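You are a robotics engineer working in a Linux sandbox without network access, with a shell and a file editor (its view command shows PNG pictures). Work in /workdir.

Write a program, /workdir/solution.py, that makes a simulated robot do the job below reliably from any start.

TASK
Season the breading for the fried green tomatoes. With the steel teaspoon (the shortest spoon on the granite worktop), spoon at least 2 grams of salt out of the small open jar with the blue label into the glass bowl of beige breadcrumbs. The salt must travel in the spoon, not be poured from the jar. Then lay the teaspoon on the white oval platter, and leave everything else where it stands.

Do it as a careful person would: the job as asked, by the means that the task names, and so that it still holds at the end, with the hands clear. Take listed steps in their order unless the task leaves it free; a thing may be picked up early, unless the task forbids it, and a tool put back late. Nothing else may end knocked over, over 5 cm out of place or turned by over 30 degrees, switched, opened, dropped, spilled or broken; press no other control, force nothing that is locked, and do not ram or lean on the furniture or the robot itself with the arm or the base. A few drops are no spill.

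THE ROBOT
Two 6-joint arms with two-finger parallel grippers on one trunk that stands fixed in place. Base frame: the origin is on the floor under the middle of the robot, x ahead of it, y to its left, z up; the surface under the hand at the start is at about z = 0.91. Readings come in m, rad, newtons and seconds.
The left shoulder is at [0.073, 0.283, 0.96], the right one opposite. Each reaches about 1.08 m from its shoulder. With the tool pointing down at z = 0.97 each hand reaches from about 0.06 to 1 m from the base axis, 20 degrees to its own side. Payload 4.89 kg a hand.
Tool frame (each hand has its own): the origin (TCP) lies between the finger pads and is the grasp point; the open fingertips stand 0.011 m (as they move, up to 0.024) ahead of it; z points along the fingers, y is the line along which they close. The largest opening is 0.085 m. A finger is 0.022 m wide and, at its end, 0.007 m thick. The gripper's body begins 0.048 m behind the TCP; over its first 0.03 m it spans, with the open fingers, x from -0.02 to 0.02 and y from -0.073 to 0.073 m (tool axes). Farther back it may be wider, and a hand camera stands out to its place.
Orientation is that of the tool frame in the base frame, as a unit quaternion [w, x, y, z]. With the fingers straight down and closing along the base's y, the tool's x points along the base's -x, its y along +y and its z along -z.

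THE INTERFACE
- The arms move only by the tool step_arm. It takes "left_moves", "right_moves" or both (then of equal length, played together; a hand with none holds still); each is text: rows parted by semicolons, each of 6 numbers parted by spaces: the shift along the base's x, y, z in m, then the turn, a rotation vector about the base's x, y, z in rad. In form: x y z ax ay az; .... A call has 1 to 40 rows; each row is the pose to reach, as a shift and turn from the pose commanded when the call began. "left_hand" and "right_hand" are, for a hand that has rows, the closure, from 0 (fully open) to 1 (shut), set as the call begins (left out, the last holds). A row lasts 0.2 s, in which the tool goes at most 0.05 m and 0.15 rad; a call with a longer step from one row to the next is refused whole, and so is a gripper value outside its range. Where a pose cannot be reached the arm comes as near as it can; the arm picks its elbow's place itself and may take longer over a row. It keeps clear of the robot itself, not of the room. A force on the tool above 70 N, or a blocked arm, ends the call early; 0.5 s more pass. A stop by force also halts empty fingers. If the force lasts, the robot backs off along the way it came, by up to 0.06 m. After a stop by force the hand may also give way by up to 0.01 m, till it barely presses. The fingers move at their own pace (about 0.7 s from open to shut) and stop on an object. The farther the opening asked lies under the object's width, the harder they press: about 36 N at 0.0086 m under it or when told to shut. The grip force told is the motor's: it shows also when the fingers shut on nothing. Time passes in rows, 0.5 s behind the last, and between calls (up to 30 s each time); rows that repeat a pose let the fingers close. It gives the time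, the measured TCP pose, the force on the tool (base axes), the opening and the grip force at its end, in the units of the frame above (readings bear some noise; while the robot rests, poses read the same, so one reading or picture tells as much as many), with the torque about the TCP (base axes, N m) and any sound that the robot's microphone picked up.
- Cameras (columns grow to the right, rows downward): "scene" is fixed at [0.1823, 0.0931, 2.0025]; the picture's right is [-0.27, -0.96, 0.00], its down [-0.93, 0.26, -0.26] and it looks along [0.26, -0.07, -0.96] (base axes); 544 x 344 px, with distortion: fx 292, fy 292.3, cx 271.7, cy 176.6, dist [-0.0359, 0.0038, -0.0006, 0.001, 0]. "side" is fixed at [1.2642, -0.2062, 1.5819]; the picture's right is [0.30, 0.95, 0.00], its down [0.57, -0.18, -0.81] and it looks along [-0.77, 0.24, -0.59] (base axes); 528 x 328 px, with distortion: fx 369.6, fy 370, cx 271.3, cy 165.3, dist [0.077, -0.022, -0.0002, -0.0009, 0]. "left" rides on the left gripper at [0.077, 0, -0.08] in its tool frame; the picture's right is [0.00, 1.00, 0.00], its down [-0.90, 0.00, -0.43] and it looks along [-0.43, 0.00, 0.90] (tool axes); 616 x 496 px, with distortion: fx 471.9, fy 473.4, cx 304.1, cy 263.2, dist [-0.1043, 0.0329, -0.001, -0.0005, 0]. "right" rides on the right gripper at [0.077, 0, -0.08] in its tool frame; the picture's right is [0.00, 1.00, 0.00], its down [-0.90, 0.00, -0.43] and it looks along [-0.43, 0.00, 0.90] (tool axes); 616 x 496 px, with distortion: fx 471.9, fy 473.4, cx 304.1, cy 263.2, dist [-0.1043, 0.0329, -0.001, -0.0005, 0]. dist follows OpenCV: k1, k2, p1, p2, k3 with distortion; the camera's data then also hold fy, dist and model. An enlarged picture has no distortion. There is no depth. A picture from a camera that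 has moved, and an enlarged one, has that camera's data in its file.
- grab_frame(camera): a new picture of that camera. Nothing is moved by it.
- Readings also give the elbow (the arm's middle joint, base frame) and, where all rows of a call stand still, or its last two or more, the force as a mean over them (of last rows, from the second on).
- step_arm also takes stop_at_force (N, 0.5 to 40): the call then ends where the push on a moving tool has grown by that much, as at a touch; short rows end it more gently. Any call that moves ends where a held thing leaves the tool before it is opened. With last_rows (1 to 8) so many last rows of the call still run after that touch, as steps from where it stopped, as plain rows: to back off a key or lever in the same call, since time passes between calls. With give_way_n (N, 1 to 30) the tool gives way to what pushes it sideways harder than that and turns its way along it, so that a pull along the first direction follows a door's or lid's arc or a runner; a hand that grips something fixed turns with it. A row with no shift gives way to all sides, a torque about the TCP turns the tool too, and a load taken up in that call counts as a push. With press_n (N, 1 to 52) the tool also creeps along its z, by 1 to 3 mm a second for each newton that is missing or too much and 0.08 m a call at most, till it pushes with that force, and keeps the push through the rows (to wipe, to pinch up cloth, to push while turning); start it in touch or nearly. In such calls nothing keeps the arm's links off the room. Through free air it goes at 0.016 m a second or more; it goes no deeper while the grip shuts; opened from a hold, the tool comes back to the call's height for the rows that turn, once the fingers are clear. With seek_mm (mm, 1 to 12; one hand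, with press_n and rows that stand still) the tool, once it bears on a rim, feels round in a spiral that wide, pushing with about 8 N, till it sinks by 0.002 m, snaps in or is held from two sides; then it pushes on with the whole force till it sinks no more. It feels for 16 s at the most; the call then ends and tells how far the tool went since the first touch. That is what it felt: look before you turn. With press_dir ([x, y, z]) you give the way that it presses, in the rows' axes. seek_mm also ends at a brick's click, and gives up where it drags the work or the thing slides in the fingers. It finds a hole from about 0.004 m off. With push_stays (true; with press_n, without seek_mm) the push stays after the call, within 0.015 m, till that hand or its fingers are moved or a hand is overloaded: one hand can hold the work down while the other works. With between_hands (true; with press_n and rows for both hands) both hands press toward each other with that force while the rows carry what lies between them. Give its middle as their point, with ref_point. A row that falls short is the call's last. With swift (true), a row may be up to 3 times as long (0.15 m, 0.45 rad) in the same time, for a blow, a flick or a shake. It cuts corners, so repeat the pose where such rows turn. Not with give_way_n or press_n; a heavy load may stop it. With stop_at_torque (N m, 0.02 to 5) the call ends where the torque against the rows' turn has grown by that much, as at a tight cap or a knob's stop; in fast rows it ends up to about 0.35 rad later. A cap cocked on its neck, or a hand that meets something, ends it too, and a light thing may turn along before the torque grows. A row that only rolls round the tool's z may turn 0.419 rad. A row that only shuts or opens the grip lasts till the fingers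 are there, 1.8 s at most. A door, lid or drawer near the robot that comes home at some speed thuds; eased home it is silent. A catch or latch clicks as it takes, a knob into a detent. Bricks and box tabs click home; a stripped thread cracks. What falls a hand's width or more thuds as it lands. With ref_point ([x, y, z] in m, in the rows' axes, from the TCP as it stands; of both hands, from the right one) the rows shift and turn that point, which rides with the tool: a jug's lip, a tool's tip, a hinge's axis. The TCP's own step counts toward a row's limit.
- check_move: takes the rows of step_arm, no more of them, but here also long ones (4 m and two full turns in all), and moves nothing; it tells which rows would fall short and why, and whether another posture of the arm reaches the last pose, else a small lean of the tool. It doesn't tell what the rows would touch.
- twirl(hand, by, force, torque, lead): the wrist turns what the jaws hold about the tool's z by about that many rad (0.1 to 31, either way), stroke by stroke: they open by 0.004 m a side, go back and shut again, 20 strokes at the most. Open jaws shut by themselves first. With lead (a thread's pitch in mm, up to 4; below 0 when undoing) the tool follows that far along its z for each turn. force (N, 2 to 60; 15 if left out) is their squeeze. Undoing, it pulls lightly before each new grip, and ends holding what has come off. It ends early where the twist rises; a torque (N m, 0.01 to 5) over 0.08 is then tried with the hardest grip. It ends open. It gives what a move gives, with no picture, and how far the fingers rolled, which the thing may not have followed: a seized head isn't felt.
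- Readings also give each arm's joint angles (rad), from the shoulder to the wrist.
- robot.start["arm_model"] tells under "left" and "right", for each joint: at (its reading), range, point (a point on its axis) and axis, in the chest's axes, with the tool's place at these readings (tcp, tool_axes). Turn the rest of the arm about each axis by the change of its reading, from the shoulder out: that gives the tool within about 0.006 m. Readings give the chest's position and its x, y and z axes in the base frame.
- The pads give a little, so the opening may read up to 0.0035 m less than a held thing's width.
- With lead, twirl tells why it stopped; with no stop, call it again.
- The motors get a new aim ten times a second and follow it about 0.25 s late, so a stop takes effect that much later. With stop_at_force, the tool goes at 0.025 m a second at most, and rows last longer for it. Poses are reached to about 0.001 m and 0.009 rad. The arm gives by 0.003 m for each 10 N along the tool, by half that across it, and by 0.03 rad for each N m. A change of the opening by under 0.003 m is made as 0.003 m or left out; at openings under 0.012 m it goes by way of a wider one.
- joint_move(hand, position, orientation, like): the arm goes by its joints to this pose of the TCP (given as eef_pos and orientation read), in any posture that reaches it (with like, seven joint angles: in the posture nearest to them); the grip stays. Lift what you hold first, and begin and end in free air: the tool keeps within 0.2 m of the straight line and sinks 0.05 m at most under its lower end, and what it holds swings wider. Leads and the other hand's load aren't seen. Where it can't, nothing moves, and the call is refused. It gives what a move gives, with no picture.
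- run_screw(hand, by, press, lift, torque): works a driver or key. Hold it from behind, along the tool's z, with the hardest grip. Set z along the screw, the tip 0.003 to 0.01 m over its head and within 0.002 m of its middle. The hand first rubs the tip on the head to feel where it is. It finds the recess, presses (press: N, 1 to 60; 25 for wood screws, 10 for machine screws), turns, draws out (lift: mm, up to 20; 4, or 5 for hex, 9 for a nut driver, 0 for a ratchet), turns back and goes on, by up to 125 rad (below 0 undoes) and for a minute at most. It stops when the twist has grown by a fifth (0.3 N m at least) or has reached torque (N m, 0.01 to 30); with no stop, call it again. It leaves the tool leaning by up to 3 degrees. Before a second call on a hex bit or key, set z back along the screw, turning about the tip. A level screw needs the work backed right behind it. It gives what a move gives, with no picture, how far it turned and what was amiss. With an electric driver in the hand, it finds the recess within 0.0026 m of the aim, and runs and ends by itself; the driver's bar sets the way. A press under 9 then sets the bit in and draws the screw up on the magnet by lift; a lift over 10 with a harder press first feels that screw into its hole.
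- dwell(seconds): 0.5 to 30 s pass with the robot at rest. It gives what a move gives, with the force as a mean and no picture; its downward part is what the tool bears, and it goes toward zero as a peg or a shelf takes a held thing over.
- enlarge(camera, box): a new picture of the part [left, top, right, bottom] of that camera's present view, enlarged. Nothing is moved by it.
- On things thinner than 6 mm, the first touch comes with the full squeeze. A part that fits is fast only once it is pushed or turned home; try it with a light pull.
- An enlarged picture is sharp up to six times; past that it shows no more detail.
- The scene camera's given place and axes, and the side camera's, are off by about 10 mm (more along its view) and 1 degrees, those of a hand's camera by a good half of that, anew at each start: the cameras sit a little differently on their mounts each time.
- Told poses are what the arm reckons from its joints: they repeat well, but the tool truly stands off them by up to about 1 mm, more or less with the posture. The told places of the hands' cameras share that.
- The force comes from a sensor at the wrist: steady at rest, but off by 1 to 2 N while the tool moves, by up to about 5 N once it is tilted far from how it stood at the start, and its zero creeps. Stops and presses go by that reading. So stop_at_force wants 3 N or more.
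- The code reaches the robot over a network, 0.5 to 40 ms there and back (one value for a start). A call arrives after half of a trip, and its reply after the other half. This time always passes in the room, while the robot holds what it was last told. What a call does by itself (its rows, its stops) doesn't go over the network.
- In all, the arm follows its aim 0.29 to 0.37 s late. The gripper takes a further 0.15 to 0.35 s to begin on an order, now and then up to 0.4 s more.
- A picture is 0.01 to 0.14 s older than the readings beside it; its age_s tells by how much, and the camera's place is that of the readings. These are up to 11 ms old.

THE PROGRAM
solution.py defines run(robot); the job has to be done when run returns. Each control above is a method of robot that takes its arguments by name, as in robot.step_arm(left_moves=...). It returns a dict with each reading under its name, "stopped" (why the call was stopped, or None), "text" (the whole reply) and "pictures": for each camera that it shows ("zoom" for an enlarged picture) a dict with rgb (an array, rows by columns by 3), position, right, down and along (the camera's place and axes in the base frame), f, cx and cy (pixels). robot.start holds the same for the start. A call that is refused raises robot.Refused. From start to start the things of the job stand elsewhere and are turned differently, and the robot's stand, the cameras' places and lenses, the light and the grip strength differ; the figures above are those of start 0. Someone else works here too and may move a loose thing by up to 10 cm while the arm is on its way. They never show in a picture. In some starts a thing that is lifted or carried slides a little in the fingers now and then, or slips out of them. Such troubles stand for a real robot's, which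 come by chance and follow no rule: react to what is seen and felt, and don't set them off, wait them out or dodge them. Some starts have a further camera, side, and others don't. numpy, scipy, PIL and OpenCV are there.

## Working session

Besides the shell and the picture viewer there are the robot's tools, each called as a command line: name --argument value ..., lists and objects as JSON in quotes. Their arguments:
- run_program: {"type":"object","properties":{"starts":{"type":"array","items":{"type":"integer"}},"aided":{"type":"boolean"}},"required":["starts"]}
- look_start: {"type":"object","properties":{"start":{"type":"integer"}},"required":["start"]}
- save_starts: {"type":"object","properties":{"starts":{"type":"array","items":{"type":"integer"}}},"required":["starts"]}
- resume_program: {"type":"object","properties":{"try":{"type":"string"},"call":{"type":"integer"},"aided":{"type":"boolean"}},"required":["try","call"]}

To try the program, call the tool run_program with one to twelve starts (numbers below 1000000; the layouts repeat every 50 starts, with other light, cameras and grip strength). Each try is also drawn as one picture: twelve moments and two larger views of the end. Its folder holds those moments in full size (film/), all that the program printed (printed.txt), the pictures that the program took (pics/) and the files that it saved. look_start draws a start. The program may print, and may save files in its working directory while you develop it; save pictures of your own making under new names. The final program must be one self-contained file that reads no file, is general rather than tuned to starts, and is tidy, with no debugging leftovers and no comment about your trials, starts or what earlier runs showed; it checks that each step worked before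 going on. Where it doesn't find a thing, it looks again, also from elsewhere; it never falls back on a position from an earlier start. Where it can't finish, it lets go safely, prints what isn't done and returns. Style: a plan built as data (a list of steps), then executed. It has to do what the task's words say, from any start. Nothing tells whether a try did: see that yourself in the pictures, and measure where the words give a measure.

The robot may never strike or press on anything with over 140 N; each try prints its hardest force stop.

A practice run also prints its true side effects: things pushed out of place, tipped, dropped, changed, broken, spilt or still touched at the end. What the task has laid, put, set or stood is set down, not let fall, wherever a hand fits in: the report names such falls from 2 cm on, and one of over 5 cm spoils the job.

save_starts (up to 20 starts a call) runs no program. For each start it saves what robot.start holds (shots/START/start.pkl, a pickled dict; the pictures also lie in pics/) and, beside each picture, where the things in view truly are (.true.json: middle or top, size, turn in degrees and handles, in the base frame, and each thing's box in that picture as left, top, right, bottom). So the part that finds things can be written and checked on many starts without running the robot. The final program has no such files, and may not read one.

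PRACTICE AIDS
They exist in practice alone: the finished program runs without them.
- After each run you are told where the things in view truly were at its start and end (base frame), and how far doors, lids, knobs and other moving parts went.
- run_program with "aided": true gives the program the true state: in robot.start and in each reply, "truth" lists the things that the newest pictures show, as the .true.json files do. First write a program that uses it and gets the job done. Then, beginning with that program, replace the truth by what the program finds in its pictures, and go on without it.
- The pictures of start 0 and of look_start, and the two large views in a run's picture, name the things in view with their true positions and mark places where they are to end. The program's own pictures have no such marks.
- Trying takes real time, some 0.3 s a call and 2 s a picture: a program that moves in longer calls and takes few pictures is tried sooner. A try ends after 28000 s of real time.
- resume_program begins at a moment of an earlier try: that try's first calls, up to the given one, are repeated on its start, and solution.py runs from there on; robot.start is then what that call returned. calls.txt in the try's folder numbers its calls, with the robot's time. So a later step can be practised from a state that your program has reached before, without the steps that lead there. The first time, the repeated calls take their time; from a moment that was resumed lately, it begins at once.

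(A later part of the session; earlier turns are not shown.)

```bash
cd /workdir; cat > tab.py <<'E'
import json,glob,pickle
for s in range(30):
    d=pickle.load(open(f'shots/{s}/start.pkl','rb'))
    T=json.load(open(f'shots/{s}/pics/000_scene.true.json'))['things']
    g={t['name']:t for t in T}
    out=f"{s:2d} {list(d['pictures'])} L{d['left_eef_pos']} R{d['right_eef_pos']} chest{d['chest position']} cam{d['pictures']['scene']['position']}\n"
    for n in ['teaspoon','salt jar','crumb bowl','serving platter','baking tray','salt jar cap']:
        t=g.get(n)
        out+=f"     {n}: {t['centre']} {t['size']} {t['yaw']} {t['foot_top_z']}\n" if t else f'     {n} none\n'
    print(out,end='')
    print('     others',sorted(set(g)-{'teaspoon','salt jar','crumb bowl','serving platter','baking tray','salt jar cap','green tomato slice','paper towel'}))
E
python3 tab.py
```

```text
 0 ['scene', 'right', 'left', 'side'] L[0.4579, 0.3237, 1.23] R[0.3823, -0.0701, 1.2164] chest[0.0001, -0.0, 0.9598] cam[0.1823 0.0931 2.0025]
     teaspoon: [0.299, -0.152, 0.917] [0.14, 0.029, 0.014] -45.0 [0.91, 0.924]
     salt jar: [0.372, 0.016, 0.942] [0.06, 0.06, 0.064] 170.0 [0.91, 0.974]
     crumb bowl: [0.821, 0.134, 0.956] [0.204, 0.201, 0.092] -90.0 [0.91, 1.002]
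     serving platter: [0.32, 0.25, 0.924] [0.36, 0.246, 0.028] -90.0 [0.91, 0.938]
     baking tray: [0.591, 0.224, 0.922] [0.392, 0.265, 0.025] -92.0 [0.91, 0.935]
     salt jar cap: [0.57, -0.2, 0.918] [0.06, 0.06, 0.016] -90.0 [0.91, 0.926]
     others ['dredging fork']
 1 ['scene', 'right', 'left', 'side'] L[0.5186, 0.2134, 1.1444] R[0.5152, -0.221, 1.1363] chest[-0.0, 0.0, 0.96] cam[0.2067 0.0815 1.9356]
     teaspoon: [0.364, -0.13, 0.917] [0.14, 0.029, 0.014] -114.0 [0.91, 0.924]
     salt jar: [0.527, -0.102, 0.942] [0.06, 0.06, 0.064] 91.0 [0.91, 0.974]
     crumb bowl: [0.821, 0.084, 0.956] [0.204, 0.201, 0.092] -90.0 [0.91, 1.002]
     serving platter: [0.32, 0.2, 0.924] [0.36, 0.246, 0.028] -90.0 [0.91, 0.938]
     baking tray: [0.591, 0.174, 0.922] [0.392, 0.265, 0.025] -92.0 [0.91, 0.935]
     salt jar cap: [0.57, -0.25, 0.918] [0.06, 0.06, 0.016] -90.0 [0.91, 0.926]
     others ['glass lid']
 2 ['scene', 'right', 'left', 'side'] L[0.3735, 0.1038, 1.2381] R[0.5722, -0.2058, 1.1698] chest[-0.0002, -0.0001, 0.96] cam[0.6754 0.2663 1.9676]
     teaspoon: [0.402, -0.3, 0.917] [0.14, 0.029, 0.014] 15.0 [0.91, 0.924]
     salt jar: [0.474, -0.079, 0.942] [0.06, 0.06, 0.064] 144.0 [0.91, 0.974]
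     crumb bowl: [0.871, 0.084, 0.956] [0.204, 0.201, 0.092] -90.0 [0.91, 1.002]
     serving platter: [0.37, 0.2, 0.924] [0.36, 0.246, 0.028] -90.0 [0.91, 0.938]
     baking tray: [0.641, 0.174, 0.922] [0.392, 0.265, 0.025] -92.0 [0.91, 0.935]
     salt jar cap: [0.62, -0.25, 0.918] [0.06, 0.06, 0.016] -90.0 [0.91, 0.926]
     others ['bamboo board', 'dial thermometer', 'electric skillet', 'glass lid']
 3 ['scene', 'right', 'left', 'side'] L[0.5063, 0.2401, 1.2189] R[0.4433, -0.1682, 1.237] chest[0.0, -0.0003, 0.9601] cam[0.3048 0.1264 2.0509]
     teaspoon: [0.343, -0.228, 0.917] [0.14, 0.029, 0.014] -166.0 [0.91, 0.924]
     salt jar: [0.392, 0.018, 0.942] [0.06, 0.06, 0.064] 169.0 [0.91, 0.974]
     crumb bowl: [0.821, 0.134, 0.956] [0.204, 0.201, 0.092] -90.0 [0.91, 1.002]
     serving platter: [0.32, 0.25, 0.924] [0.36, 0.246, 0.028] -90.0 [0.91, 0.938]
     baking tray: [0.591, 0.224, 0.922] [0.392, 0.265, 0.025] -92.0 [0.91, 0.935]
     salt jar cap: [0.57, -0.2, 0.918] [0.06, 0.06, 0.016] -90.0 [0.91, 0.926]
     others ['glass lid']
 4 ['scene', 'right', 'left', 'side'] L[0.5474, 0.3905, 1.2252] R[0.5321, -0.1769, 1.1884] chest[-0.0, 0.0001, 0.9601] cam[0.4522 0.2747 2.006 ]
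     teaspoon: [0.356, -0.17, 0.917] [0.14, 0.029, 0.014] 38.0 [0.91, 0.924]
     salt jar: [0.516, 0.002, 0.942] [0.06, 0.06, 0.064] 52.0 [0.91, 0.974]
     crumb bowl: [0.821, 0.184, 0.956] [0.204, 0.201, 0.092] -90.0 [0.91, 1.002]
     serving platter: [0.32, 0.3, 0.924] [0.36, 0.246, 0.028] -90.0 [0.91, 0.938]
     baking tray: [0.591, 0.274, 0.922] [0.392, 0.265, 0.025] -92.0 [0.91, 0.935]
     salt jar cap: [0.57, -0.15, 0.918] [0.06, 0.06, 0.016] -90.0 [0.91, 0.926]
     others ['bamboo board', 'electric skillet', 'glass lid']
 5 ['scene', 'right', 'left', 'side'] L[0.4824, 0.285, 1.2337] R[0.5493, -0.1102, 1.144] chest[-0.0001, 0.0001, 0.9599] cam[0.2092 0.1299 2.0059]
     teaspoon: [0.292, -0.09, 0.917] [0.14, 0.029, 0.014] 36.0 [0.91, 0.924]
     salt jar: [0.433, 0.028, 0.942] [0.06, 0.06, 0.064] -99.0 [0.91, 0.974]
     crumb bowl: [0.821, 0.184, 0.956] [0.204, 0.201, 0.092] -90.0 [0.91, 1.002]
     serving platter: [0.32, 0.3, 0.924] [0.36, 0.246, 0.028] -90.0 [0.91, 0.938]
     baking tray: [0.591, 0.274, 0.922] [0.392, 0.265, 0.025] -92.0 [0.91, 0.935]
     salt jar cap: [0.57, -0.15, 0.918] [0.06, 0.06, 0.016] -90.0 [0.91, 0.926]
     others ['bamboo board', 'electric skillet', 'glass lid']
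 6 ['scene', 'right', 'left', 'side'] L[0.6286, 0.3134, 1.1377] R[0.4465, -0.16, 1.2161] chest[-0.0001, -0.0001, 0.9599] cam[0.283  0.1949 2.0472]
     teaspoon: [0.291, -0.216, 0.917] [0.14, 0.029, 0.014] -109.0 [0.91, 0.924]
     salt jar: [0.433, -0.059, 0.942] [0.06, 0.06, 0.064] -134.0 [0.91, 0.974]
     crumb bowl: [0.821, 0.134, 0.956] [0.204, 0.201, 0.092] -90.0 [0.91, 1.002]
     serving platter: [0.32, 0.25, 0.924] [0.36, 0.246, 0.028] -90.0 [0.91, 0.938]
     baking tray: [0.591, 0.224, 0.922] [0.392, 0.265, 0.025] -92.0 [0.91, 0.935]
     salt jar cap none
     others ['buttermilk bowl', 'flour bowl', 'hot sauce cap']
 7 ['scene', 'right', 'left', 'side'] L[0.5303, 0.3417, 1.1882] R[0.444, -0.1657, 1.2365] chest[0.0002, -0.0001, 0.96] cam[0.7313 0.0085 2.0152]
     teaspoon: [0.423, -0.219, 0.917] [0.14, 0.029, 0.014] -50.0 [0.91, 0.924]
     salt jar: [0.574, 0.014, 0.942] [0.06, 0.06, 0.064] -87.0 [0.91, 0.974]
     crumb bowl: [0.871, 0.184, 0.956] [0.204, 0.201, 0.092] -90.0 [0.91, 1.002]
     serving platter: [0.37, 0.3, 0.924] [0.36, 0.246, 0.028] -90.0 [0.91, 0.938]
     baking tray: [0.641, 0.274, 0.922] [0.392, 0.265, 0.025] -92.0 [0.91, 0.935]
     salt jar cap: [0.62, -0.15, 0.918] [0.06, 0.06, 0.016] -90.0 [0.91, 0.926]
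     others ['dredging fork']
 8 ['scene', 'right', 'left', 'side'] L[0.4825, 0.2862, 1.1763] R[0.3852, -0.0495, 1.2304] chest[-0.0001, 0.0001, 0.96] cam[0.1562 0.2353 1.9075]
     teaspoon: [0.385, -0.065, 0.917] [0.14, 0.029, 0.014] -1.0 [0.91, 0.924]
     salt jar: [0.433, 0.013, 0.942] [0.06, 0.06, 0.064] -160.0 [0.91, 0.974]
     crumb bowl: [0.821, 0.184, 0.956] [0.204, 0.201, 0.092] -90.0 [0.91, 1.002]
     serving platter: [0.32, 0.3, 0.924] [0.36, 0.246, 0.028] -90.0 [0.91, 0.938]
     baking tray: [0.591, 0.274, 0.922] [0.392, 0.265, 0.025] -92.0 [0.91, 0.935]
     salt jar cap: [0.57, -0.15, 0.918] [0.06, 0.06, 0.016] -90.0 [0.91, 0.926]
     others ['buttermilk bowl']
 9 ['scene', 'right', 'left', 'side'] L[0.367, 0.3008, 1.1747] R[0.4624, -0.106, 1.1942] chest[-0.0, 0.0001, 0.96] cam[0.7071 0.0839 1.9835]
     teaspoon: [0.297, -0.046, 0.917] [0.14, 0.029, 0.014] -5.0 [0.91, 0.924]
     salt jar: [0.465, 0.009, 0.942] [0.06, 0.06, 0.064] 7.0 [0.91, 0.974]
     crumb bowl: [0.821, 0.184, 0.956] [0.204, 0.201, 0.092] -90.0 [0.91, 1.002]
     serving platter: [0.29, 0.25, 0.924] [0.36, 0.246, 0.028] 86.0 [0.91, 0.938]
     baking tray: [0.591, 0.274, 0.922] [0.392, 0.265, 0.025] -92.0 [0.91, 0.935]
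     salt jar cap: [0.57, -0.15, 0.918] [0.06, 0.06, 0.016] -90.0 [0.91, 0.926]
     others ['glass lid']
10 ['scene', 'right', 'left', 'side'] L[0.4931, 0.2665, 1.1731] R[0.5269, -0.19, 1.1896] chest[-0.0, -0.0001, 0.96] cam[ 0.2266 -0.0505  1.9974]
     teaspoon: [0.322, -0.219, 0.917] [0.14, 0.029, 0.014] -15.0 [0.91, 0.924]
     salt jar: [0.487, -0.041, 0.942] [0.06, 0.06, 0.064] -118.0 [0.91, 0.974]
     crumb bowl: [0.821, 0.134, 0.956] [0.204, 0.201, 0.092] -90.0 [0.91, 1.002]
     serving platter: [0.32, 0.25, 0.924] [0.36, 0.246, 0.028] -90.0 [0.91, 0.938]
     baking tray: [0.591, 0.224, 0.922] [0.392, 0.265, 0.025] -92.0 [0.91, 0.935]
     salt jar cap: [0.57, -0.2, 0.918] [0.06, 0.06, 0.016] -90.0 [0.91, 0.926]
     others ['glass lid']
11 ['scene', 'right', 'left', 'side'] L[0.5343, 0.2835, 1.2182] R[0.4557, -0.1308, 1.1907] chest[0.0002, 0.0, 0.96] cam[0.1891 0.0958 1.994 ]
     teaspoon: [0.307, -0.093, 0.917] [0.14, 0.029, 0.014] -86.0 [0.91, 0.924]
     salt jar: [0.382, 0.009, 0.942] [0.06, 0.06, 0.064] 15.0 [0.91, 0.974]
     crumb bowl: [0.821, 0.134, 0.956] [0.204, 0.201, 0.092] -90.0 [0.91, 1.002]
     serving platter: [0.32, 0.25, 0.924] [0.36, 0.246, 0.028] -90.0 [0.91, 0.938]
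     baking tray: [0.591, 0.224, 0.922] [0.392, 0.265, 0.025] -92.0 [0.91, 0.935]
     salt jar cap: [0.57, -0.2, 0.918] [0.06, 0.06, 0.016] -90.0 [0.91, 0.926]
     others ['glass lid']
12 ['scene', 'right', 'left', 'side'] L[0.459, 0.1198, 1.1997] R[0.4984, -0.2556, 1.1889] chest[0.0, -0.0001, 0.9599] cam[0.7839 0.3021 1.9307]
     teaspoon: [0.406, -0.266, 0.917] [0.14, 0.029, 0.014] -54.0 [0.91, 0.924]
     salt jar: [0.48, -0.112, 0.942] [0.06, 0.06, 0.064] -2.0 [0.91, 0.974]
     crumb bowl: [0.871, 0.084, 0.956] [0.204, 0.201, 0.092] -90.0 [0.91, 1.002]
     serving platter: [0.37, 0.2, 0.924] [0.36, 0.246, 0.028] -90.0 [0.91, 0.938]
     baking tray: [0.641, 0.174, 0.922] [0.392, 0.265, 0.025] -92.0 [0.91, 0.935]
     salt jar cap: [0.62, -0.25, 0.918] [0.06, 0.06, 0.016] -90.0 [0.91, 0.926]
     others ['glass lid']
13 ['scene', 'right', 'left', 'side'] L[0.4644, 0.3132, 1.164] R[0.5207, -0.2072, 1.1456] chest[0.0001, -0.0001, 0.9601] cam[0.7607 0.0493 1.9841]
     teaspoon: [0.298, -0.11, 0.917] [0.14, 0.029, 0.014] 166.0 [0.91, 0.924]
     salt jar: [0.461, -0.049, 0.942] [0.06, 0.06, 0.064] -34.0 [0.91, 0.974]
     crumb bowl: [0.821, 0.134, 0.956] [0.204, 0.201, 0.092] -90.0 [0.91, 1.002]
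     serving platter: [0.289, 0.223, 0.924] [0.36, 0.246, 0.028] 87.0 [0.91, 0.938]
     baking tray: [0.591, 0.224, 0.922] [0.392, 0.265, 0.025] -92.0 [0.91, 0.935]
     salt jar cap: [0.57, -0.2, 0.918] [0.06, 0.06, 0.016] -90.0 [0.91, 0.926]
     others ['electric skillet', 'glass lid']
14 ['scene', 'right', 'left', 'side'] L[0.498, 0.2566, 1.1968] R[0.5156, -0.2202, 1.1979] chest[0.0, 0.0002, 0.9601] cam[ 0.4068 -0.0965  2.053 ]
     teaspoon: [0.269, -0.208, 0.917] [0.14, 0.029, 0.014] -39.0 [0.91, 0.924]
     salt jar: [0.484, -0.103, 0.942] [0.06, 0.06, 0.064] -154.0 [0.91, 0.974]
     crumb bowl: [0.821, 0.084, 0.956] [0.204, 0.201, 0.092] -90.0 [0.91, 1.002]
     serving platter: [0.299, 0.275, 0.924] [0.36, 0.246, 0.028] 90.0 [0.91, 0.938]
     baking tray: [0.591, 0.174, 0.922] [0.392, 0.265, 0.025] -92.0 [0.91, 0.935]
     salt jar cap: [0.57, -0.25, 0.918] [0.06, 0.06, 0.016] -90.0 [0.91, 0.926]
     others ['electric skillet', 'glass lid']
15 ['scene', 'right', 'left', 'side'] L[0.4775, 0.292, 1.2058] R[0.5307, -0.1807, 1.1788] chest[-0.0, 0.0, 0.96] cam[ 0.6078 -0.0905  1.9979]
     teaspoon: [0.303, -0.075, 0.917] [0.14, 0.029, 0.014] -104.0 [0.91, 0.924]
     salt jar: [0.522, -0.042, 0.942] [0.06, 0.06, 0.064] 118.0 [0.91, 0.974]
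     crumb bowl: [0.821, 0.134, 0.956] [0.204, 0.201, 0.092] -90.0 [0.91, 1.002]
     serving platter: [0.32, 0.25, 0.924] [0.36, 0.246, 0.028] -90.0 [0.91, 0.938]
     baking tray: [0.591, 0.224, 0.922] [0.392, 0.265, 0.025] -92.0 [0.91, 0.935]
     salt jar cap: [0.57, -0.2, 0.918] [0.06, 0.06, 0.016] -90.0 [0.91, 0.926]
     others ['electric skillet', 'glass lid']
16 ['scene', 'right', 'left', 'side'] L[0.5101, 0.2326, 1.1981] R[0.5366, -0.1634, 1.1315] chest[0.0, 0.0001, 0.9602] cam[0.2075 0.0811 1.9668]
     teaspoon: [0.393, -0.262, 0.917] [0.14, 0.029, 0.014] -19.0 [0.91, 0.924]
     salt jar: [0.451, -0.033, 0.942] [0.06, 0.06, 0.064] 87.0 [0.91, 0.974]
     crumb bowl: [0.821, 0.134, 0.956] [0.204, 0.201, 0.092] -90.0 [0.91, 1.002]
     serving platter: [0.32, 0.25, 0.924] [0.36, 0.246, 0.028] -90.0 [0.91, 0.938]
     baking tray: [0.591, 0.224, 0.922] [0.392, 0.265, 0.025] -92.0 [0.91, 0.935]
     salt jar cap: [0.57, -0.2, 0.918] [0.06, 0.06, 0.016] -90.0 [0.91, 0.926]
     others ['electric skillet', 'glass lid']
17 ['scene', 'right', 'left', 'side'] L[0.5279, 0.1881, 1.1749] R[0.5555, -0.3375, 1.1477] chest[0.0002, 0.0001, 0.96] cam[0.2305 0.0313 2.0127]
     teaspoon: [0.299, -0.288, 0.917] [0.14, 0.029, 0.014] -27.0 [0.91, 0.924]
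     salt jar: [0.403, -0.107, 0.942] [0.06, 0.06, 0.064] -178.0 [0.91, 0.974]
     crumb bowl: [0.821, 0.084, 0.956] [0.204, 0.201, 0.092] -90.0 [0.91, 1.002]
     serving platter: [0.32, 0.2, 0.924] [0.36, 0.246, 0.028] -90.0 [0.91, 0.938]
     baking tray: [0.591, 0.174, 0.922] [0.392, 0.265, 0.025] -92.0 [0.91, 0.935]
     salt jar cap: [0.57, -0.25, 0.918] [0.06, 0.06, 0.016] -90.0 [0.91, 0.926]
     others ['electric skillet', 'glass lid']
18 ['scene', 'right', 'left', 'side'] L[0.5036, 0.2455, 1.1394] R[0.4548, -0.1346, 1.2096] chest[-0.0003, -0.0001, 0.9601] cam[ 0.2533 -0.1766  2.0004]
     teaspoon: [0.351, -0.189, 0.917] [0.14, 0.029, 0.014] -80.0 [0.91, 0.924]
     salt jar: [0.532, 0.017, 0.942] [0.06, 0.06, 0.064] -158.0 [0.91, 0.974]
     crumb bowl: [0.871, 0.184, 0.956] [0.204, 0.201, 0.092] -90.0 [0.91, 1.002]
     serving platter: [0.37, 0.3, 0.924] [0.36, 0.246, 0.028] -90.0 [0.91, 0.938]
     baking tray: [0.641, 0.274, 0.922] [0.392, 0.265, 0.025] -92.0 [0.91, 0.935]
     salt jar cap: [0.62, -0.15, 0.918] [0.06, 0.06, 0.016] -90.0 [0.91, 0.926]
     others ['buttermilk bowl']
19 ['scene', 'right', 'left', 'side'] L[0.5175, 0.2145, 1.1985] R[0.5225, -0.2028, 1.2075] chest[-0.0001, 0.0001, 0.96] cam[0.171  0.0439 1.9293]
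     teaspoon: [0.383, -0.233, 0.917] [0.14, 0.029, 0.014] 93.0 [0.91, 0.924]
     salt jar: [0.526, -0.079, 0.942] [0.06, 0.06, 0.064] -177.0 [0.91, 0.974]
     crumb bowl: [0.871, 0.084, 0.956] [0.204, 0.201, 0.092] -90.0 [0.91, 1.002]
     serving platter: [0.37, 0.2, 0.924] [0.36, 0.246, 0.028] -90.0 [0.91, 0.938]
     baking tray: [0.641, 0.174, 0.922] [0.392, 0.265, 0.025] -92.0 [0.91, 0.935]
     salt jar cap: [0.62, -0.25, 0.918] [0.06, 0.06, 0.016] -90.0 [0.91, 0.926]
     others ['glass lid']
20 ['scene', 'right', 'left', 'side'] L[0.3642, 0.3037, 1.1818] R[0.3792, -0.086, 1.2396] chest[-0.0001, -0.0, 0.96] cam[0.6866 0.1688 2.0302]
     teaspoon: [0.276, -0.065, 0.917] [0.14, 0.029, 0.014] 47.0 [0.91, 0.924]
     salt jar: [0.456, -0.01, 0.942] [0.06, 0.06, 0.064] 27.0 [0.91, 0.974]
     crumb bowl: [0.821, 0.184, 0.956] [0.204, 0.201, 0.092] -90.0 [0.91, 1.002]
     serving platter: [0.288, 0.319, 0.924] [0.36, 0.246, 0.028] -88.0 [0.91, 0.938]
     baking tray: [0.591, 0.274, 0.922] [0.392, 0.265, 0.025] -92.0 [0.91, 0.935]
     salt jar cap: [0.57, -0.15, 0.918] [0.06, 0.06, 0.016] -90.0 [0.91, 0.926]
     others ['dredging fork']
21 ['scene', 'right', 'left', 'side'] L[0.4696, 0.3061, 1.182] R[0.3802, -0.0773, 1.2357] chest[-0.0, -0.0001, 0.9599] cam[0.132  0.1652 2.0235]
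     teaspoon: [0.273, -0.129, 0.917] [0.14, 0.029, 0.014] -169.0 [0.91, 0.924]
     salt jar: [0.451, 0.008, 0.942] [0.06, 0.06, 0.064] -85.0 [0.91, 0.974]
     crumb bowl: [0.821, 0.184, 0.956] [0.204, 0.201, 0.092] -90.0 [0.91, 1.002]
     serving platter: [0.32, 0.3, 0.924] [0.36, 0.246, 0.028] -90.0 [0.91, 0.938]
     baking tray: [0.591, 0.274, 0.922] [0.392, 0.265, 0.025] -92.0 [0.91, 0.935]
     salt jar cap: [0.57, -0.15, 0.918] [0.06, 0.06, 0.016] -90.0 [0.91, 0.926]
     others ['dredging fork']
22 ['scene', 'right', 'left', 'side'] L[0.4809, 0.2877, 1.2022] R[0.4533, -0.1397, 1.2226] chest[0.0001, -0.0001, 0.96] cam[0.2358 0.1379 2.0278]
     teaspoon: [0.308, -0.233, 0.917] [0.14, 0.029, 0.014] 141.0 [0.91, 0.924]
     salt jar: [0.48, -0.046, 0.942] [0.06, 0.06, 0.064] 26.0 [0.91, 0.974]
     crumb bowl: [0.821, 0.134, 0.956] [0.204, 0.201, 0.092] -90.0 [0.91, 1.002]
     serving platter: [0.32, 0.25, 0.924] [0.36, 0.246, 0.028] -90.0 [0.91, 0.938]
     baking tray: [0.591, 0.224, 0.922] [0.392, 0.265, 0.025] -92.0 [0.91, 0.935]
     salt jar cap: [0.57, -0.2, 0.918] [0.06, 0.06, 0.016] -90.0 [0.91, 0.926]
     others ['glass lid']
23 ['scene', 'right', 'left', 'side'] L[0.4559, 0.1306, 1.2111] R[0.5128, -0.2818, 1.2115] chest[0.0, 0.0002, 0.96] cam[ 0.1994 -0.1573  1.962 ]
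     teaspoon: [0.273, -0.223, 0.917] [0.14, 0.029, 0.014] 57.0 [0.91, 0.924]
     salt jar: [0.478, -0.099, 0.942] [0.06, 0.06, 0.064] 102.0 [0.91, 0.974]
     crumb bowl: [0.821, 0.084, 0.956] [0.204, 0.201, 0.092] -90.0 [0.91, 1.002]
     serving platter: [0.29, 0.163, 0.924] [0.36, 0.246, 0.028] 86.0 [0.91, 0.938]
     baking tray: [0.591, 0.174, 0.922] [0.392, 0.265, 0.025] -92.0 [0.91, 0.935]
     salt jar cap: [0.57, -0.25, 0.918] [0.06, 0.06, 0.016] -90.0 [0.91, 0.926]
     others ['electric skillet', 'glass lid']
24 ['scene', 'right', 'left', 'side'] L[0.5035, 0.2461, 1.1377] R[0.5196, -0.2866, 1.1504] chest[0.0, 0.0001, 0.9601] cam[0.6133 0.0338 2.0425]
     teaspoon: [0.288, -0.289, 0.917] [0.14, 0.029, 0.014] 31.0 [0.91, 0.924]
     salt jar: [0.442, -0.094, 0.942] [0.06, 0.06, 0.064] -168.0 [0.91, 0.974]
     crumb bowl: [0.821, 0.084, 0.956] [0.204, 0.201, 0.092] -90.0 [0.91, 1.002]
     serving platter: [0.291, 0.228, 0.924] [0.36, 0.246, 0.028] -96.0 [0.91, 0.938]
     baking tray: [0.591, 0.174, 0.922] [0.392, 0.265, 0.025] -92.0 [0.91, 0.935]
     salt jar cap: [0.57, -0.25, 0.918] [0.06, 0.06, 0.016] -90.0 [0.91, 0.926]
     others ['glass lid']
25 ['scene', 'right', 'left', 'side'] L[0.4307, 0.1981, 1.2364] R[0.5127, -0.2265, 1.2257] chest[-0.0, 0.0001, 0.9598] cam[0.2631 0.0532 1.9833]
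     teaspoon: [0.323, -0.209, 0.917] [0.14, 0.029, 0.014] 31.0 [0.91, 0.924]
     salt jar: [0.458, -0.037, 0.942] [0.06, 0.06, 0.064] 133.0 [0.91, 0.974]
     crumb bowl: [0.821, 0.134, 0.956] [0.204, 0.201, 0.092] -90.0 [0.91, 1.002]
     serving platter: [0.295, 0.212, 0.924] [0.36, 0.246, 0.028] -85.0 [0.91, 0.938]
     baking tray: [0.591, 0.224, 0.922] [0.392, 0.265, 0.025] -92.0 [0.91, 0.935]
     salt jar cap: [0.57, -0.2, 0.918] [0.06, 0.06, 0.016] -90.0 [0.91, 0.926]
     others ['electric skillet', 'glass lid']
26 ['scene', 'right', 'left', 'side'] L[0.3681, 0.2993, 1.2085] R[0.4604, -0.1143, 1.1721] chest[-0.0001, 0.0, 0.96] cam[0.6466 0.4452 2.0412]
     teaspoon: [0.299, -0.156, 0.917] [0.14, 0.029, 0.014] -94.0 [0.91, 0.924]
     salt jar: [0.404, 0.009, 0.942] [0.06, 0.06, 0.064] -16.0 [0.91, 0.974]
     crumb bowl: [0.821, 0.184, 0.956] [0.204, 0.201, 0.092] -90.0 [0.91, 1.002]
     serving platter: [0.283, 0.352, 0.924] [0.36, 0.246, 0.028] -91.0 [0.91, 0.938]
     baking tray: [0.591, 0.274, 0.922] [0.392, 0.265, 0.025] -92.0 [0.91, 0.935]
     salt jar cap: [0.57, -0.15, 0.918] [0.06, 0.06, 0.016] -90.0 [0.91, 0.926]
     others ['electric skillet', 'glass lid']
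27 ['scene', 'right', 'left', 'side'] L[0.4904, 0.4228, 1.2276] R[0.4561, -0.1318, 1.2139] chest[0.0, 0.0001, 0.9601] cam[0.807  0.2608 2.0319]
     teaspoon: [0.308, -0.078, 0.917] [0.14, 0.029, 0.014] -91.0 [0.91, 0.924]
     salt jar: [0.432, 0.058, 0.942] [0.06, 0.06, 0.064] 156.0 [0.91, 0.974]
     crumb bowl: [0.871, 0.184, 0.956] [0.204, 0.201, 0.092] -90.0 [0.91, 1.002]
     serving platter: [0.37, 0.3, 0.924] [0.36, 0.246, 0.028] -90.0 [0.91, 0.938]
     baking tray: [0.641, 0.274, 0.922] [0.392, 0.265, 0.025] -92.0 [0.91, 0.935]
     salt jar cap: [0.62, -0.15, 0.918] [0.06, 0.06, 0.016] -90.0 [0.91, 0.926]
     others ['dredging fork', 'flour bowl']
28 ['scene', 'right', 'left', 'side'] L[0.6294, 0.351, 1.1483] R[0.4558, -0.1305, 1.2182] chest[0.0, -0.0002, 0.9599] cam[0.351  0.2022 1.9807]
     teaspoon: [0.403, -0.133, 0.917] [0.14, 0.029, 0.014] -46.0 [0.91, 0.924]
     salt jar: [0.453, 0.005, 0.942] [0.06, 0.06, 0.064] 115.0 [0.91, 0.974]
     crumb bowl: [0.821, 0.184, 0.956] [0.204, 0.201, 0.092] -90.0 [0.91, 1.002]
     serving platter: [0.32, 0.3, 0.924] [0.36, 0.246, 0.028] -90.0 [0.91, 0.938]
     baking tray: [0.591, 0.274, 0.922] [0.392, 0.265, 0.025] -92.0 [0.91, 0.935]
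     salt jar cap none
     others ['buttermilk bowl', 'hot sauce cap']
29 ['scene', 'right', 'left', 'side'] L[0.5487, 0.2553, 1.1382] R[0.5854, -0.1881, 1.1491] chest[0.0001, -0.0001, 0.9601] cam[ 0.2125 -0.1018  1.9617]
     teaspoon: [0.302, -0.111, 0.917] [0.14, 0.029, 0.014] -41.0 [0.91, 0.924]
     salt jar: [0.487, -0.055, 0.942] [0.06, 0.06, 0.064] 12.0 [0.91, 0.974]
     crumb bowl: [0.821, 0.134, 0.956] [0.204, 0.201, 0.092] -90.0 [0.91, 1.002]
     serving platter: [0.32, 0.25, 0.924] [0.36, 0.246, 0.028] -90.0 [0.91, 0.938]
     baking tray: [0.591, 0.224, 0.922] [0.392, 0.265, 0.025] -92.0 [0.91, 0.935]
     salt jar cap: [0.57, -0.2, 0.918] [0.06, 0.06, 0.016] -90.0 [0.91, 0.926]
     others ['electric skillet', 'glass lid']
```

```bash
cd /workdir; mkdir -p v; cat > mont.py <<'E'
import sys,cv2,numpy as np
def mont(files,out,cols,scale=1.0,labels=None):
    ims=[cv2.imread(f) if isinstance(f,str) else f for f in files]
    h=max(i.shape[0] for i in ims);w=max(i.shape[1] for i in ims)
    rows=(len(ims)+cols-1)//cols
    M=np.zeros((rows*h,cols*w,3),np.uint8)
    for k,i in enumerate(ims):
        r,c=divmod(k,cols);M[r*h:r*h+i.shape[0],c*w:c*w+i.shape[1]]=i
        lab=labels[k] if labels else (files[k][-24:] if isinstance(files[k],str) else str(k))
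        cv2.putText(M,str(lab),(c*w+3,r*h+16),0,0.55,(0,255,255),2)
    if scale!=1:M=cv2.resize(M,None,fx=scale,fy=scale,interpolation=cv2.INTER_AREA if scale<1 else cv2.INTER_CUBIC)
    cv2.imwrite(out,M)
if __name__=='__main__':
    mont(sys.argv[4:],sys.argv[1],int(sys.argv[2]),float(sys.argv[3]))
E
python3 mont.py v/sc1.png 3 1 $(for s in 0 1 2 3 4 5 6 7 8 9 10 11; do echo shots/$s/pics/000_scene.png; done)
python3 mont.py v/sc0.png 1 3 shots/0/pics/000_scene.png
```

```text
(no output)
```

View /workdir/v/sc1.png

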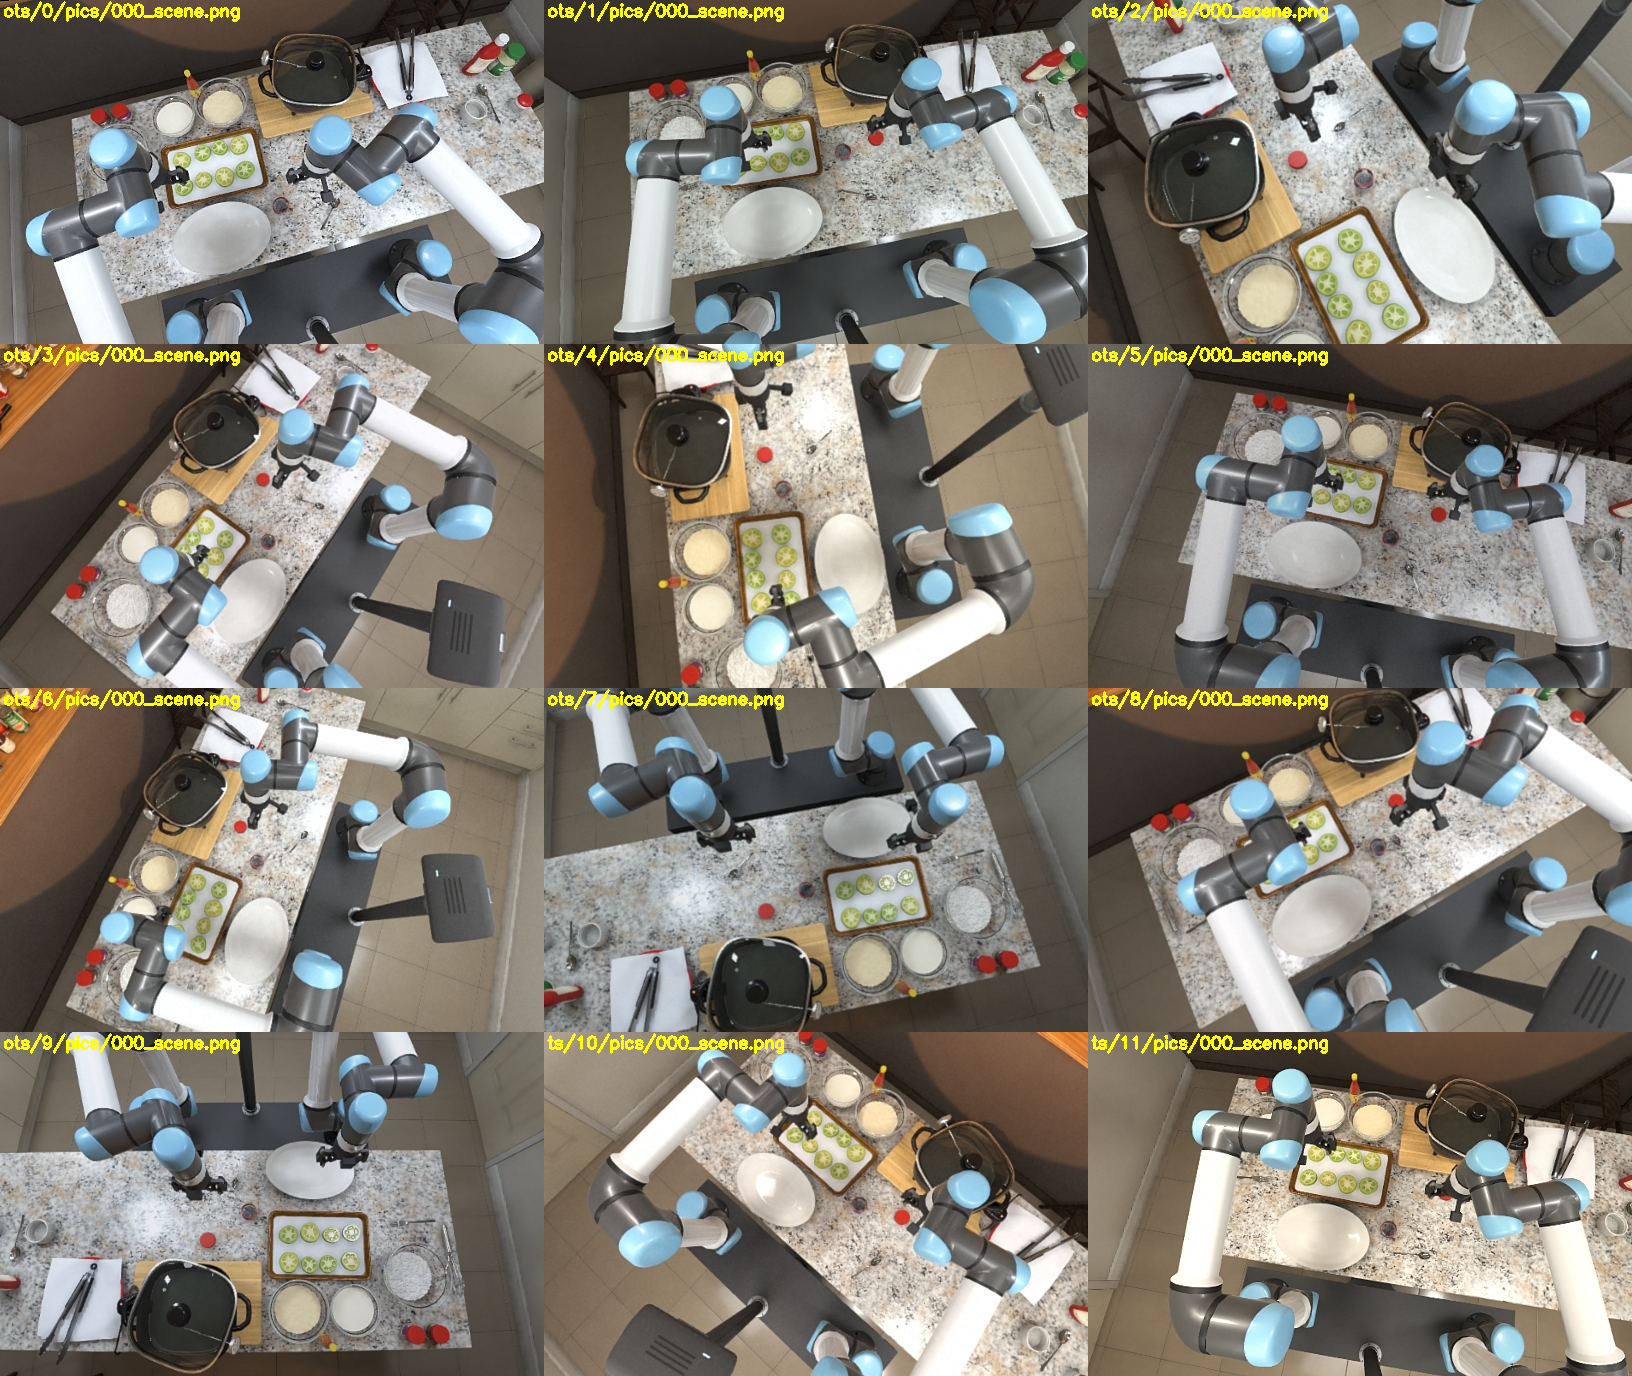

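View /workdir/v/sc0.png

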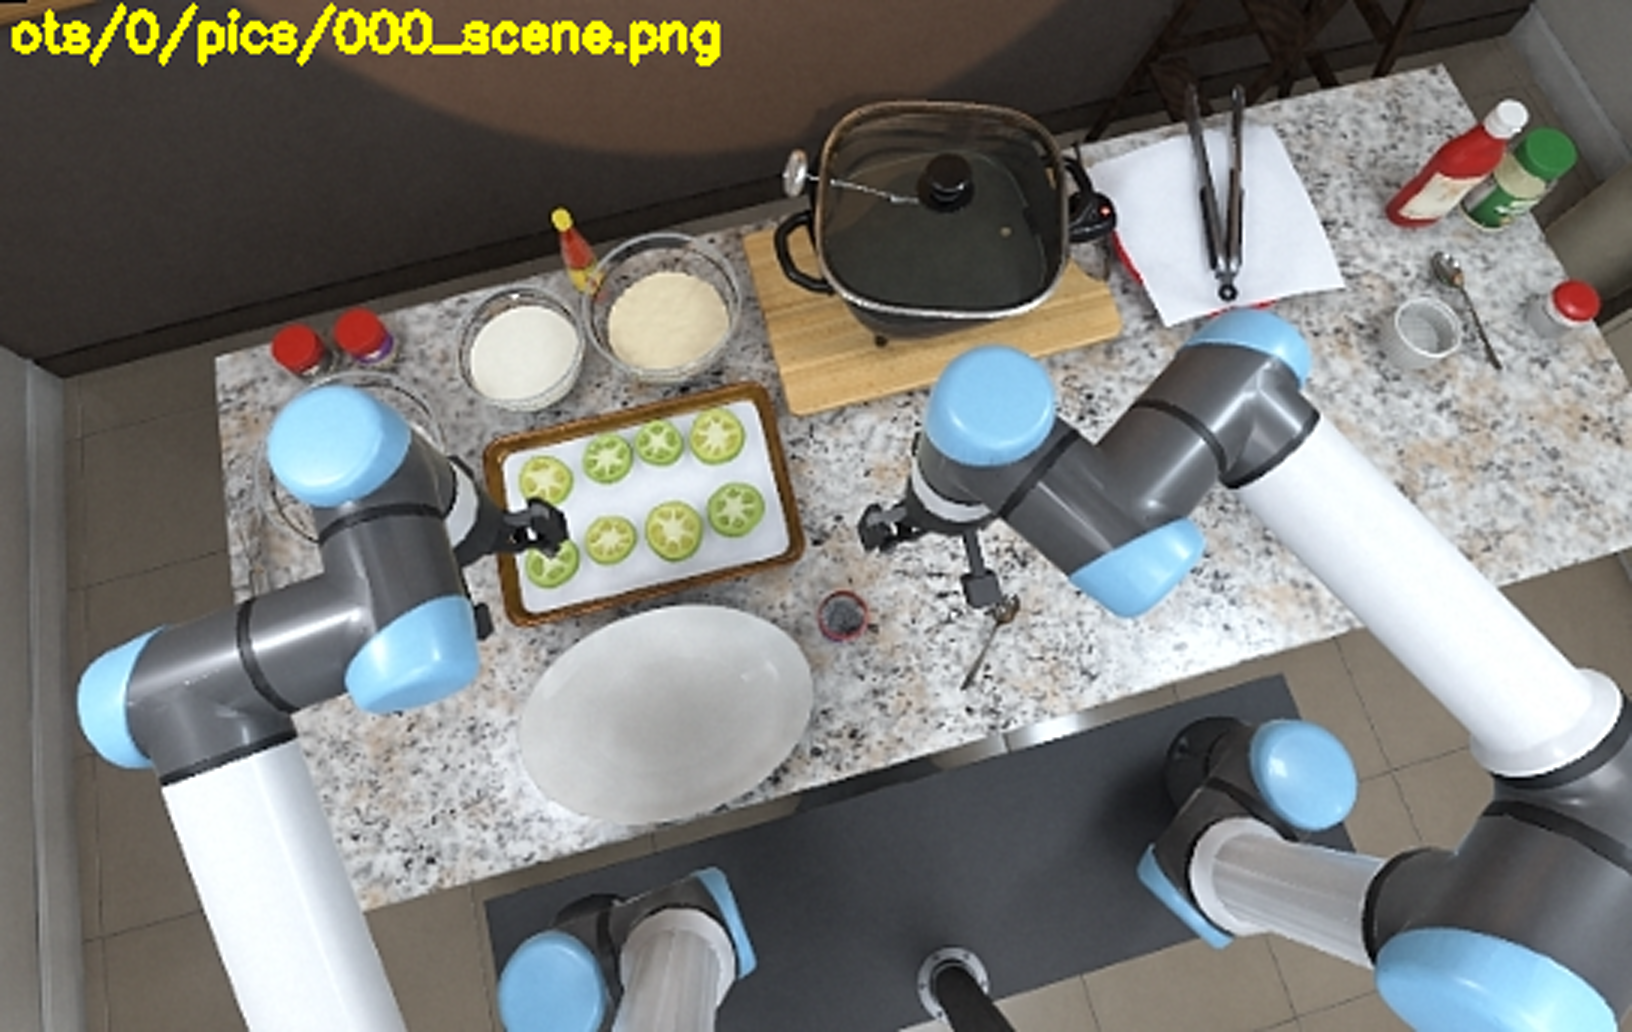

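```bash
cd /workdir; cat > lib0.py <<'E'
import numpy as np, cv2, pickle
from scipy.spatial.transform import Rotation as Rot

def quat_R(q): return Rot.from_quat([q[1],q[2],q[3],q[0]]).as_matrix()
def unit(v):
    v=np.asarray(v,float); return v/np.linalg.norm(v)
def Rz(a): return Rot.from_rotvec([0,0,a]).as_matrix()
def Ry(a): return Rot.from_rotvec([0,a,0]).as_matrix()
def Rx(a): return Rot.from_rotvec([a,0,0]).as_matrix()
DOWN=np.diag([-1.,1,-1])
CAM=np.array([0.077,0,-0.08]); CAMDIR=unit([-0.43,0,0.903])
class Arm:
    def __init__(s,robot,side):
        s.r=robot;s.side=side;s.last=robot.start
        s.p=np.array(robot.start[side+'_eef_pos']);s.R=quat_R(robot.start[side+'_orientation'])
    def meas(s): return np.array(s.last[s.side+'_eef_pos']),quat_R(s.last[s.side+'_orientation'])
    def path(s,poses,hand=None,**kw):
        for i in range(0,len(poses),40):
            ch=poses[i:i+40]
            rows=';'.join(' '.join('%.5f'%x for x in np.r_[p-s.p,Rot.from_matrix(R@s.R.T).as_rotvec()]) for p,R in ch)
            a={s.side+'_moves':rows}
            if hand is not None:a[s.side+'_hand']=hand
            s.last=s.r.step_arm(**a,**kw)
            s.p,s.R=ch[-1]
            if s.last['stopped']:
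                print('stopped',s.last['stopped']); s.p,s.R=s.meas();break
        return s.last
    def line(s,p,R,p0=None,R0=None,v=0.04,w=0.12):
        p0=s.p if p0 is None else p0; R0=s.R if R0 is None else R0
        p=np.array(p,float); rv=Rot.from_matrix(R@R0.T).as_rotvec()
        n=max(1,int(np.ceil(max(np.linalg.norm(p-p0)/v,np.linalg.norm(rv)/w))))
        return [(p0+(p-p0)*k/n,Rot.from_rotvec(rv*k/n).as_matrix()@R0) for k in range(1,n+1)]
    def go(s,p,R=None,v=0.04,w=0.12,hand=None,**kw):
        R=s.R if R is None else R
        P=s.line(p,R,v=v,w=w)
        for i in range(0,len(P),20): r=s.path(P[i:i+20],hand,**kw)
        return r
    def look(s,target,dist,R):
        cam=np.array(target)-R@CAMDIR*dist
        return s.go(cam-R@CAM,R)
def truth(r,name):
    for t in r.get('truth') or []:
        if t['name']==name:return t
def save(name,r):
    pickle.dump(r,open(name+'.pkl','wb'))
    for c,p in r['pictures'].items(): cv2.imwrite(f'{name}_{c}.png',p['rgb'][...,::-1])
E
cat > exp1.py <<'E'
def run(robot):
    print(type(robot.start['truth']), str(robot.start['truth'])[:300])
    A=Arm(robot,'right')
    jar=np.array([0.372,0.016,0.96]); sp=np.array([0.299,-0.152,0.917])
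    Rv=Ry(0.444)@DOWN
    print(Rv@CAMDIR)
    r=A.look(jar,0.2,Rv); print(r['text']); print(r.keys(), r['pictures'].keys())
    save('a',robot.grab_frame(camera='right'))
    save('az',robot.enlarge(camera='right',box=[204,163,404,363]))
    r=A.look(sp,0.22,Rv)
    save('b',robot.grab_frame(camera='right'))
    R=Rz(np.pi/2)@Ry(-0.6)@DOWN
    r=A.look(jar,0.25,R);print(r['text'])
    save('c',robot.grab_frame(camera='right'))
    r=robot.enlarge(camera='right',box=[204,183,404,383]);print(r['text']);save('cz',r)
    A.go(A.p+[0,0,0.1])
    R=Rz(np.pi/4)@Ry(-0.6)@DOWN
    r=A.look(sp,0.25,R);print(r['text'])
    save('d',robot.grab_frame(camera='right'))
    save('dz',robot.enlarge(camera='right',box=[144,163,464,363]))
E
cat lib0.py exp1.py > solution.py
```

```text
(no output)
```

run_program --starts '[0]' --aided true

```text
start 0: the program ran to its end; ended at 11 s after 12 calls; force stops 0; side effects: none; picture: runs/003_start0/film.png
truly, at the start (base frame, m): teaspoon middle [0.299, -0.152, 0.917], turned -45.0 degrees; salt jar middle [0.372, 0.016, 0.942], turned 170.0 degrees; crumb bowl middle [0.821, 0.134, 0.956], turned -90.0 degrees; serving platter middle [0.32, 0.25, 0.924], turned -90.0 degrees; green tomato slice middle [0.544, 0.353, 0.92], turned -121.0 degrees; green tomato slice middle [0.554, 0.274, 0.92], turned -168.0 degrees; green tomato slice middle [0.543, 0.194, 0.92], turned 145.0 degrees; baking tray middle [0.591, 0.224, 0.922], turned -92.0 degrees; paper towel middle [0.591, 0.223, 0.914], its own corners [[0.484, 0.402, 0.915], [0.474, 0.05, 0.914], [0.698, 0.044, 0.914], [0.708, 0.396, 0.914]], 100% lying open; green tomato slice middle [0.653, 0.343, 0.92], turned 51.0 degrees; salt jar cap middle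 [0.57, -0.2, 0.918], turned -90.0 degrees; green tomato slice middle [0.663, 0.257, 0.92], turned 4.0 degrees; green tomato slice middle [0.55, 0.109, 0.92], turned 98.0 degrees; green tomato slice middle [0.666, 0.185, 0.921], turned -43.0 degrees; dredging fork middle [0.505, 0.6, 0.921], turned -86.0 degrees; green tomato slice middle [0.656, 0.109, 0.92], turned -90.0 degrees
truly, at the end (base frame, m): teaspoon middle [0.299, -0.152, 0.917], turned -45.0 degrees; salt jar middle [0.372, 0.016, 0.942], turned 170.0 degrees; crumb bowl middle [0.821, 0.134, 0.956], turned -90.0 degrees; serving platter middle [0.32, 0.25, 0.924], turned -90.0 degrees; green tomato slice middle [0.544, 0.353, 0.92], turned -121.0 degrees; green tomato slice middle [0.554, 0.274, 0.92], turned -168.0 degrees; pan unit drawer middle [0.456, -0.18, 0.786], slid to 0.0 (shut 0.0, open 0.495); green tomato slice middle [0.543, 0.194, 0.92], turned 145.0 degrees; salt jar cap middle [0.57, -0.2, 0.918], turned -90.0 degrees; baking tray middle [0.591, 0.224, 0.922], turned -92.0 degrees; paper towel middle [0.591, 0.223, 0.914], its own corners [[0.484, 0.402, 0.915], [0.474, 0.05, 0.914], [0.698, 0.044, 0.914], [0.708, 0.396, 0.914]], 100% lying open; green tomato slice middle [0.653, 0.343, 0.92], turned 51.0 degrees; green tomato slice middle [0.663, 0.257, 0.92], turned 4.0 degrees; green tomato slice middle [0.55, 0.109, 0.92], turned 98.0 degrees; green tomato slice middle [0.666, 0.185, 0.921], turned -43.0 degrees; dredging fork middle [0.505, 0.6, 0.921], turned -86.0 degrees
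truly, parts that move: pan unit drawer slides from 0 (shut) to 495 (open) mm: 0 at the start, 0 to 0 on the way, 0 at the end
eft_orientation', 'left_force', 'left_torque', 'left_gripper_width', 'left_grip_force', 'left_joint angles', 'left_elbow', 'right_eef_pos', 'right_orientation', 'right_force', 'right_torque', 'right_gripper_width', 'right_grip_force', 'right_joint angles', 'right_elbow', "right joints allow a turn about the tool's z of", 'chest position', 'chest axes', 'truth', 'pictures']) dict_keys([])
t: 7.3
left_eef_pos: [0.4578, 0.3239, 1.2301]
left_orientation: [0.001, 0.0, 1.0, 0.0]
left_force: [-0.3, -0.2, 0.2]
left_torque: [0.03, -0.05, 0.01]
left_gripper_width: 0.0851
left_grip_force: 0.1
left_joint angles: [-0.096, -0.222, 0.0, 1.541, 1.321, 1.571, -0.096]
left_elbow: [-0.0321, 0.4041, 1.375]
right_eef_pos: [0.3718, -0.0914, 1.0629]
right_orientation: [0.211, -0.675, 0.676, 0.207]
right_force: [-0.7, -0.4, -0.4]
right_torque: [0.07, -0.05, -0.06]
right_gripper_width: 0.0851
right_grip_force: 0.1
right_joint angles: [0.178, -0.323, 0.0, 2.187, 1.991, 0.983, -1.353]
right_elbow: [-0.0741, -0.437, 1.363]
right joints allow a turn about the tool's z of: [4.363, -1.571]
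chest position: [0.0001, -0.0, 0.9598]
chest axes: [[1.0, 0.0, 0.0], [0.0, 1.0, 0.0], [0.0, 0.0, 1.0]]
2.48 times; it has an f, cx and cy of its own
stopped stopped in row 7 (right hand): the arm was blocked; the commanded pose is now the measured one
t: 10.8
left_eef_pos: [0.4581, 0.3237, 1.2297]
left_orientation: [0.001, 0.0, 1.0, 0.0]
left_force: [-0.3, -0.3, 0.4]
left_torque: [0.02, -0.04, 0.0]
left_gripper_width: 0.0851
left_grip_force: 0.0
left_joint angles: [-0.096, -0.22, 0.0, 1.541, 1.321, 1.571, -0.096]
left_elbow: [-0.0321, 0.4041, 1.375]
right_eef_pos: [0.2412, -0.2122, 1.0375]
right_orientation: [0.271, -0.408, 0.863, 0.123]
right_force: [1.1, -0.2, -0.2]
right_torque: [0.04, 0.13, 0.08]
right_gripper_width: 0.0851
right_grip_force: 0.0
right_joint angles: [-0.476, -1.36, 0.0, 2.475, 1.269, 0.984, -1.312]
right_elbow: [-0.3061, -0.223, 1.049]
right hand out of reach, approached as far as the arm can: row 7 (row 7: the arm can't take that pose from this posture; short by 0.024 m and 0.07 rad)
right joints allow a turn about the tool's z of: [4.363, -1.745]
the right upper arm leant on something, up to 150 N
chest position: [-0.0003, 0.0002, 0.9598]
chest axes: [[1.0, -0.0001, 0.0005], [0.0001, 1.0, -0.0001], [-0.0005, 0.0001, 1.0]]
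hardest press of base, trunk or arm so far: 44 N
stops so far: 1
stopped in row 7 (right hand): the arm was blocked; the commanded pose is now the measured one
```

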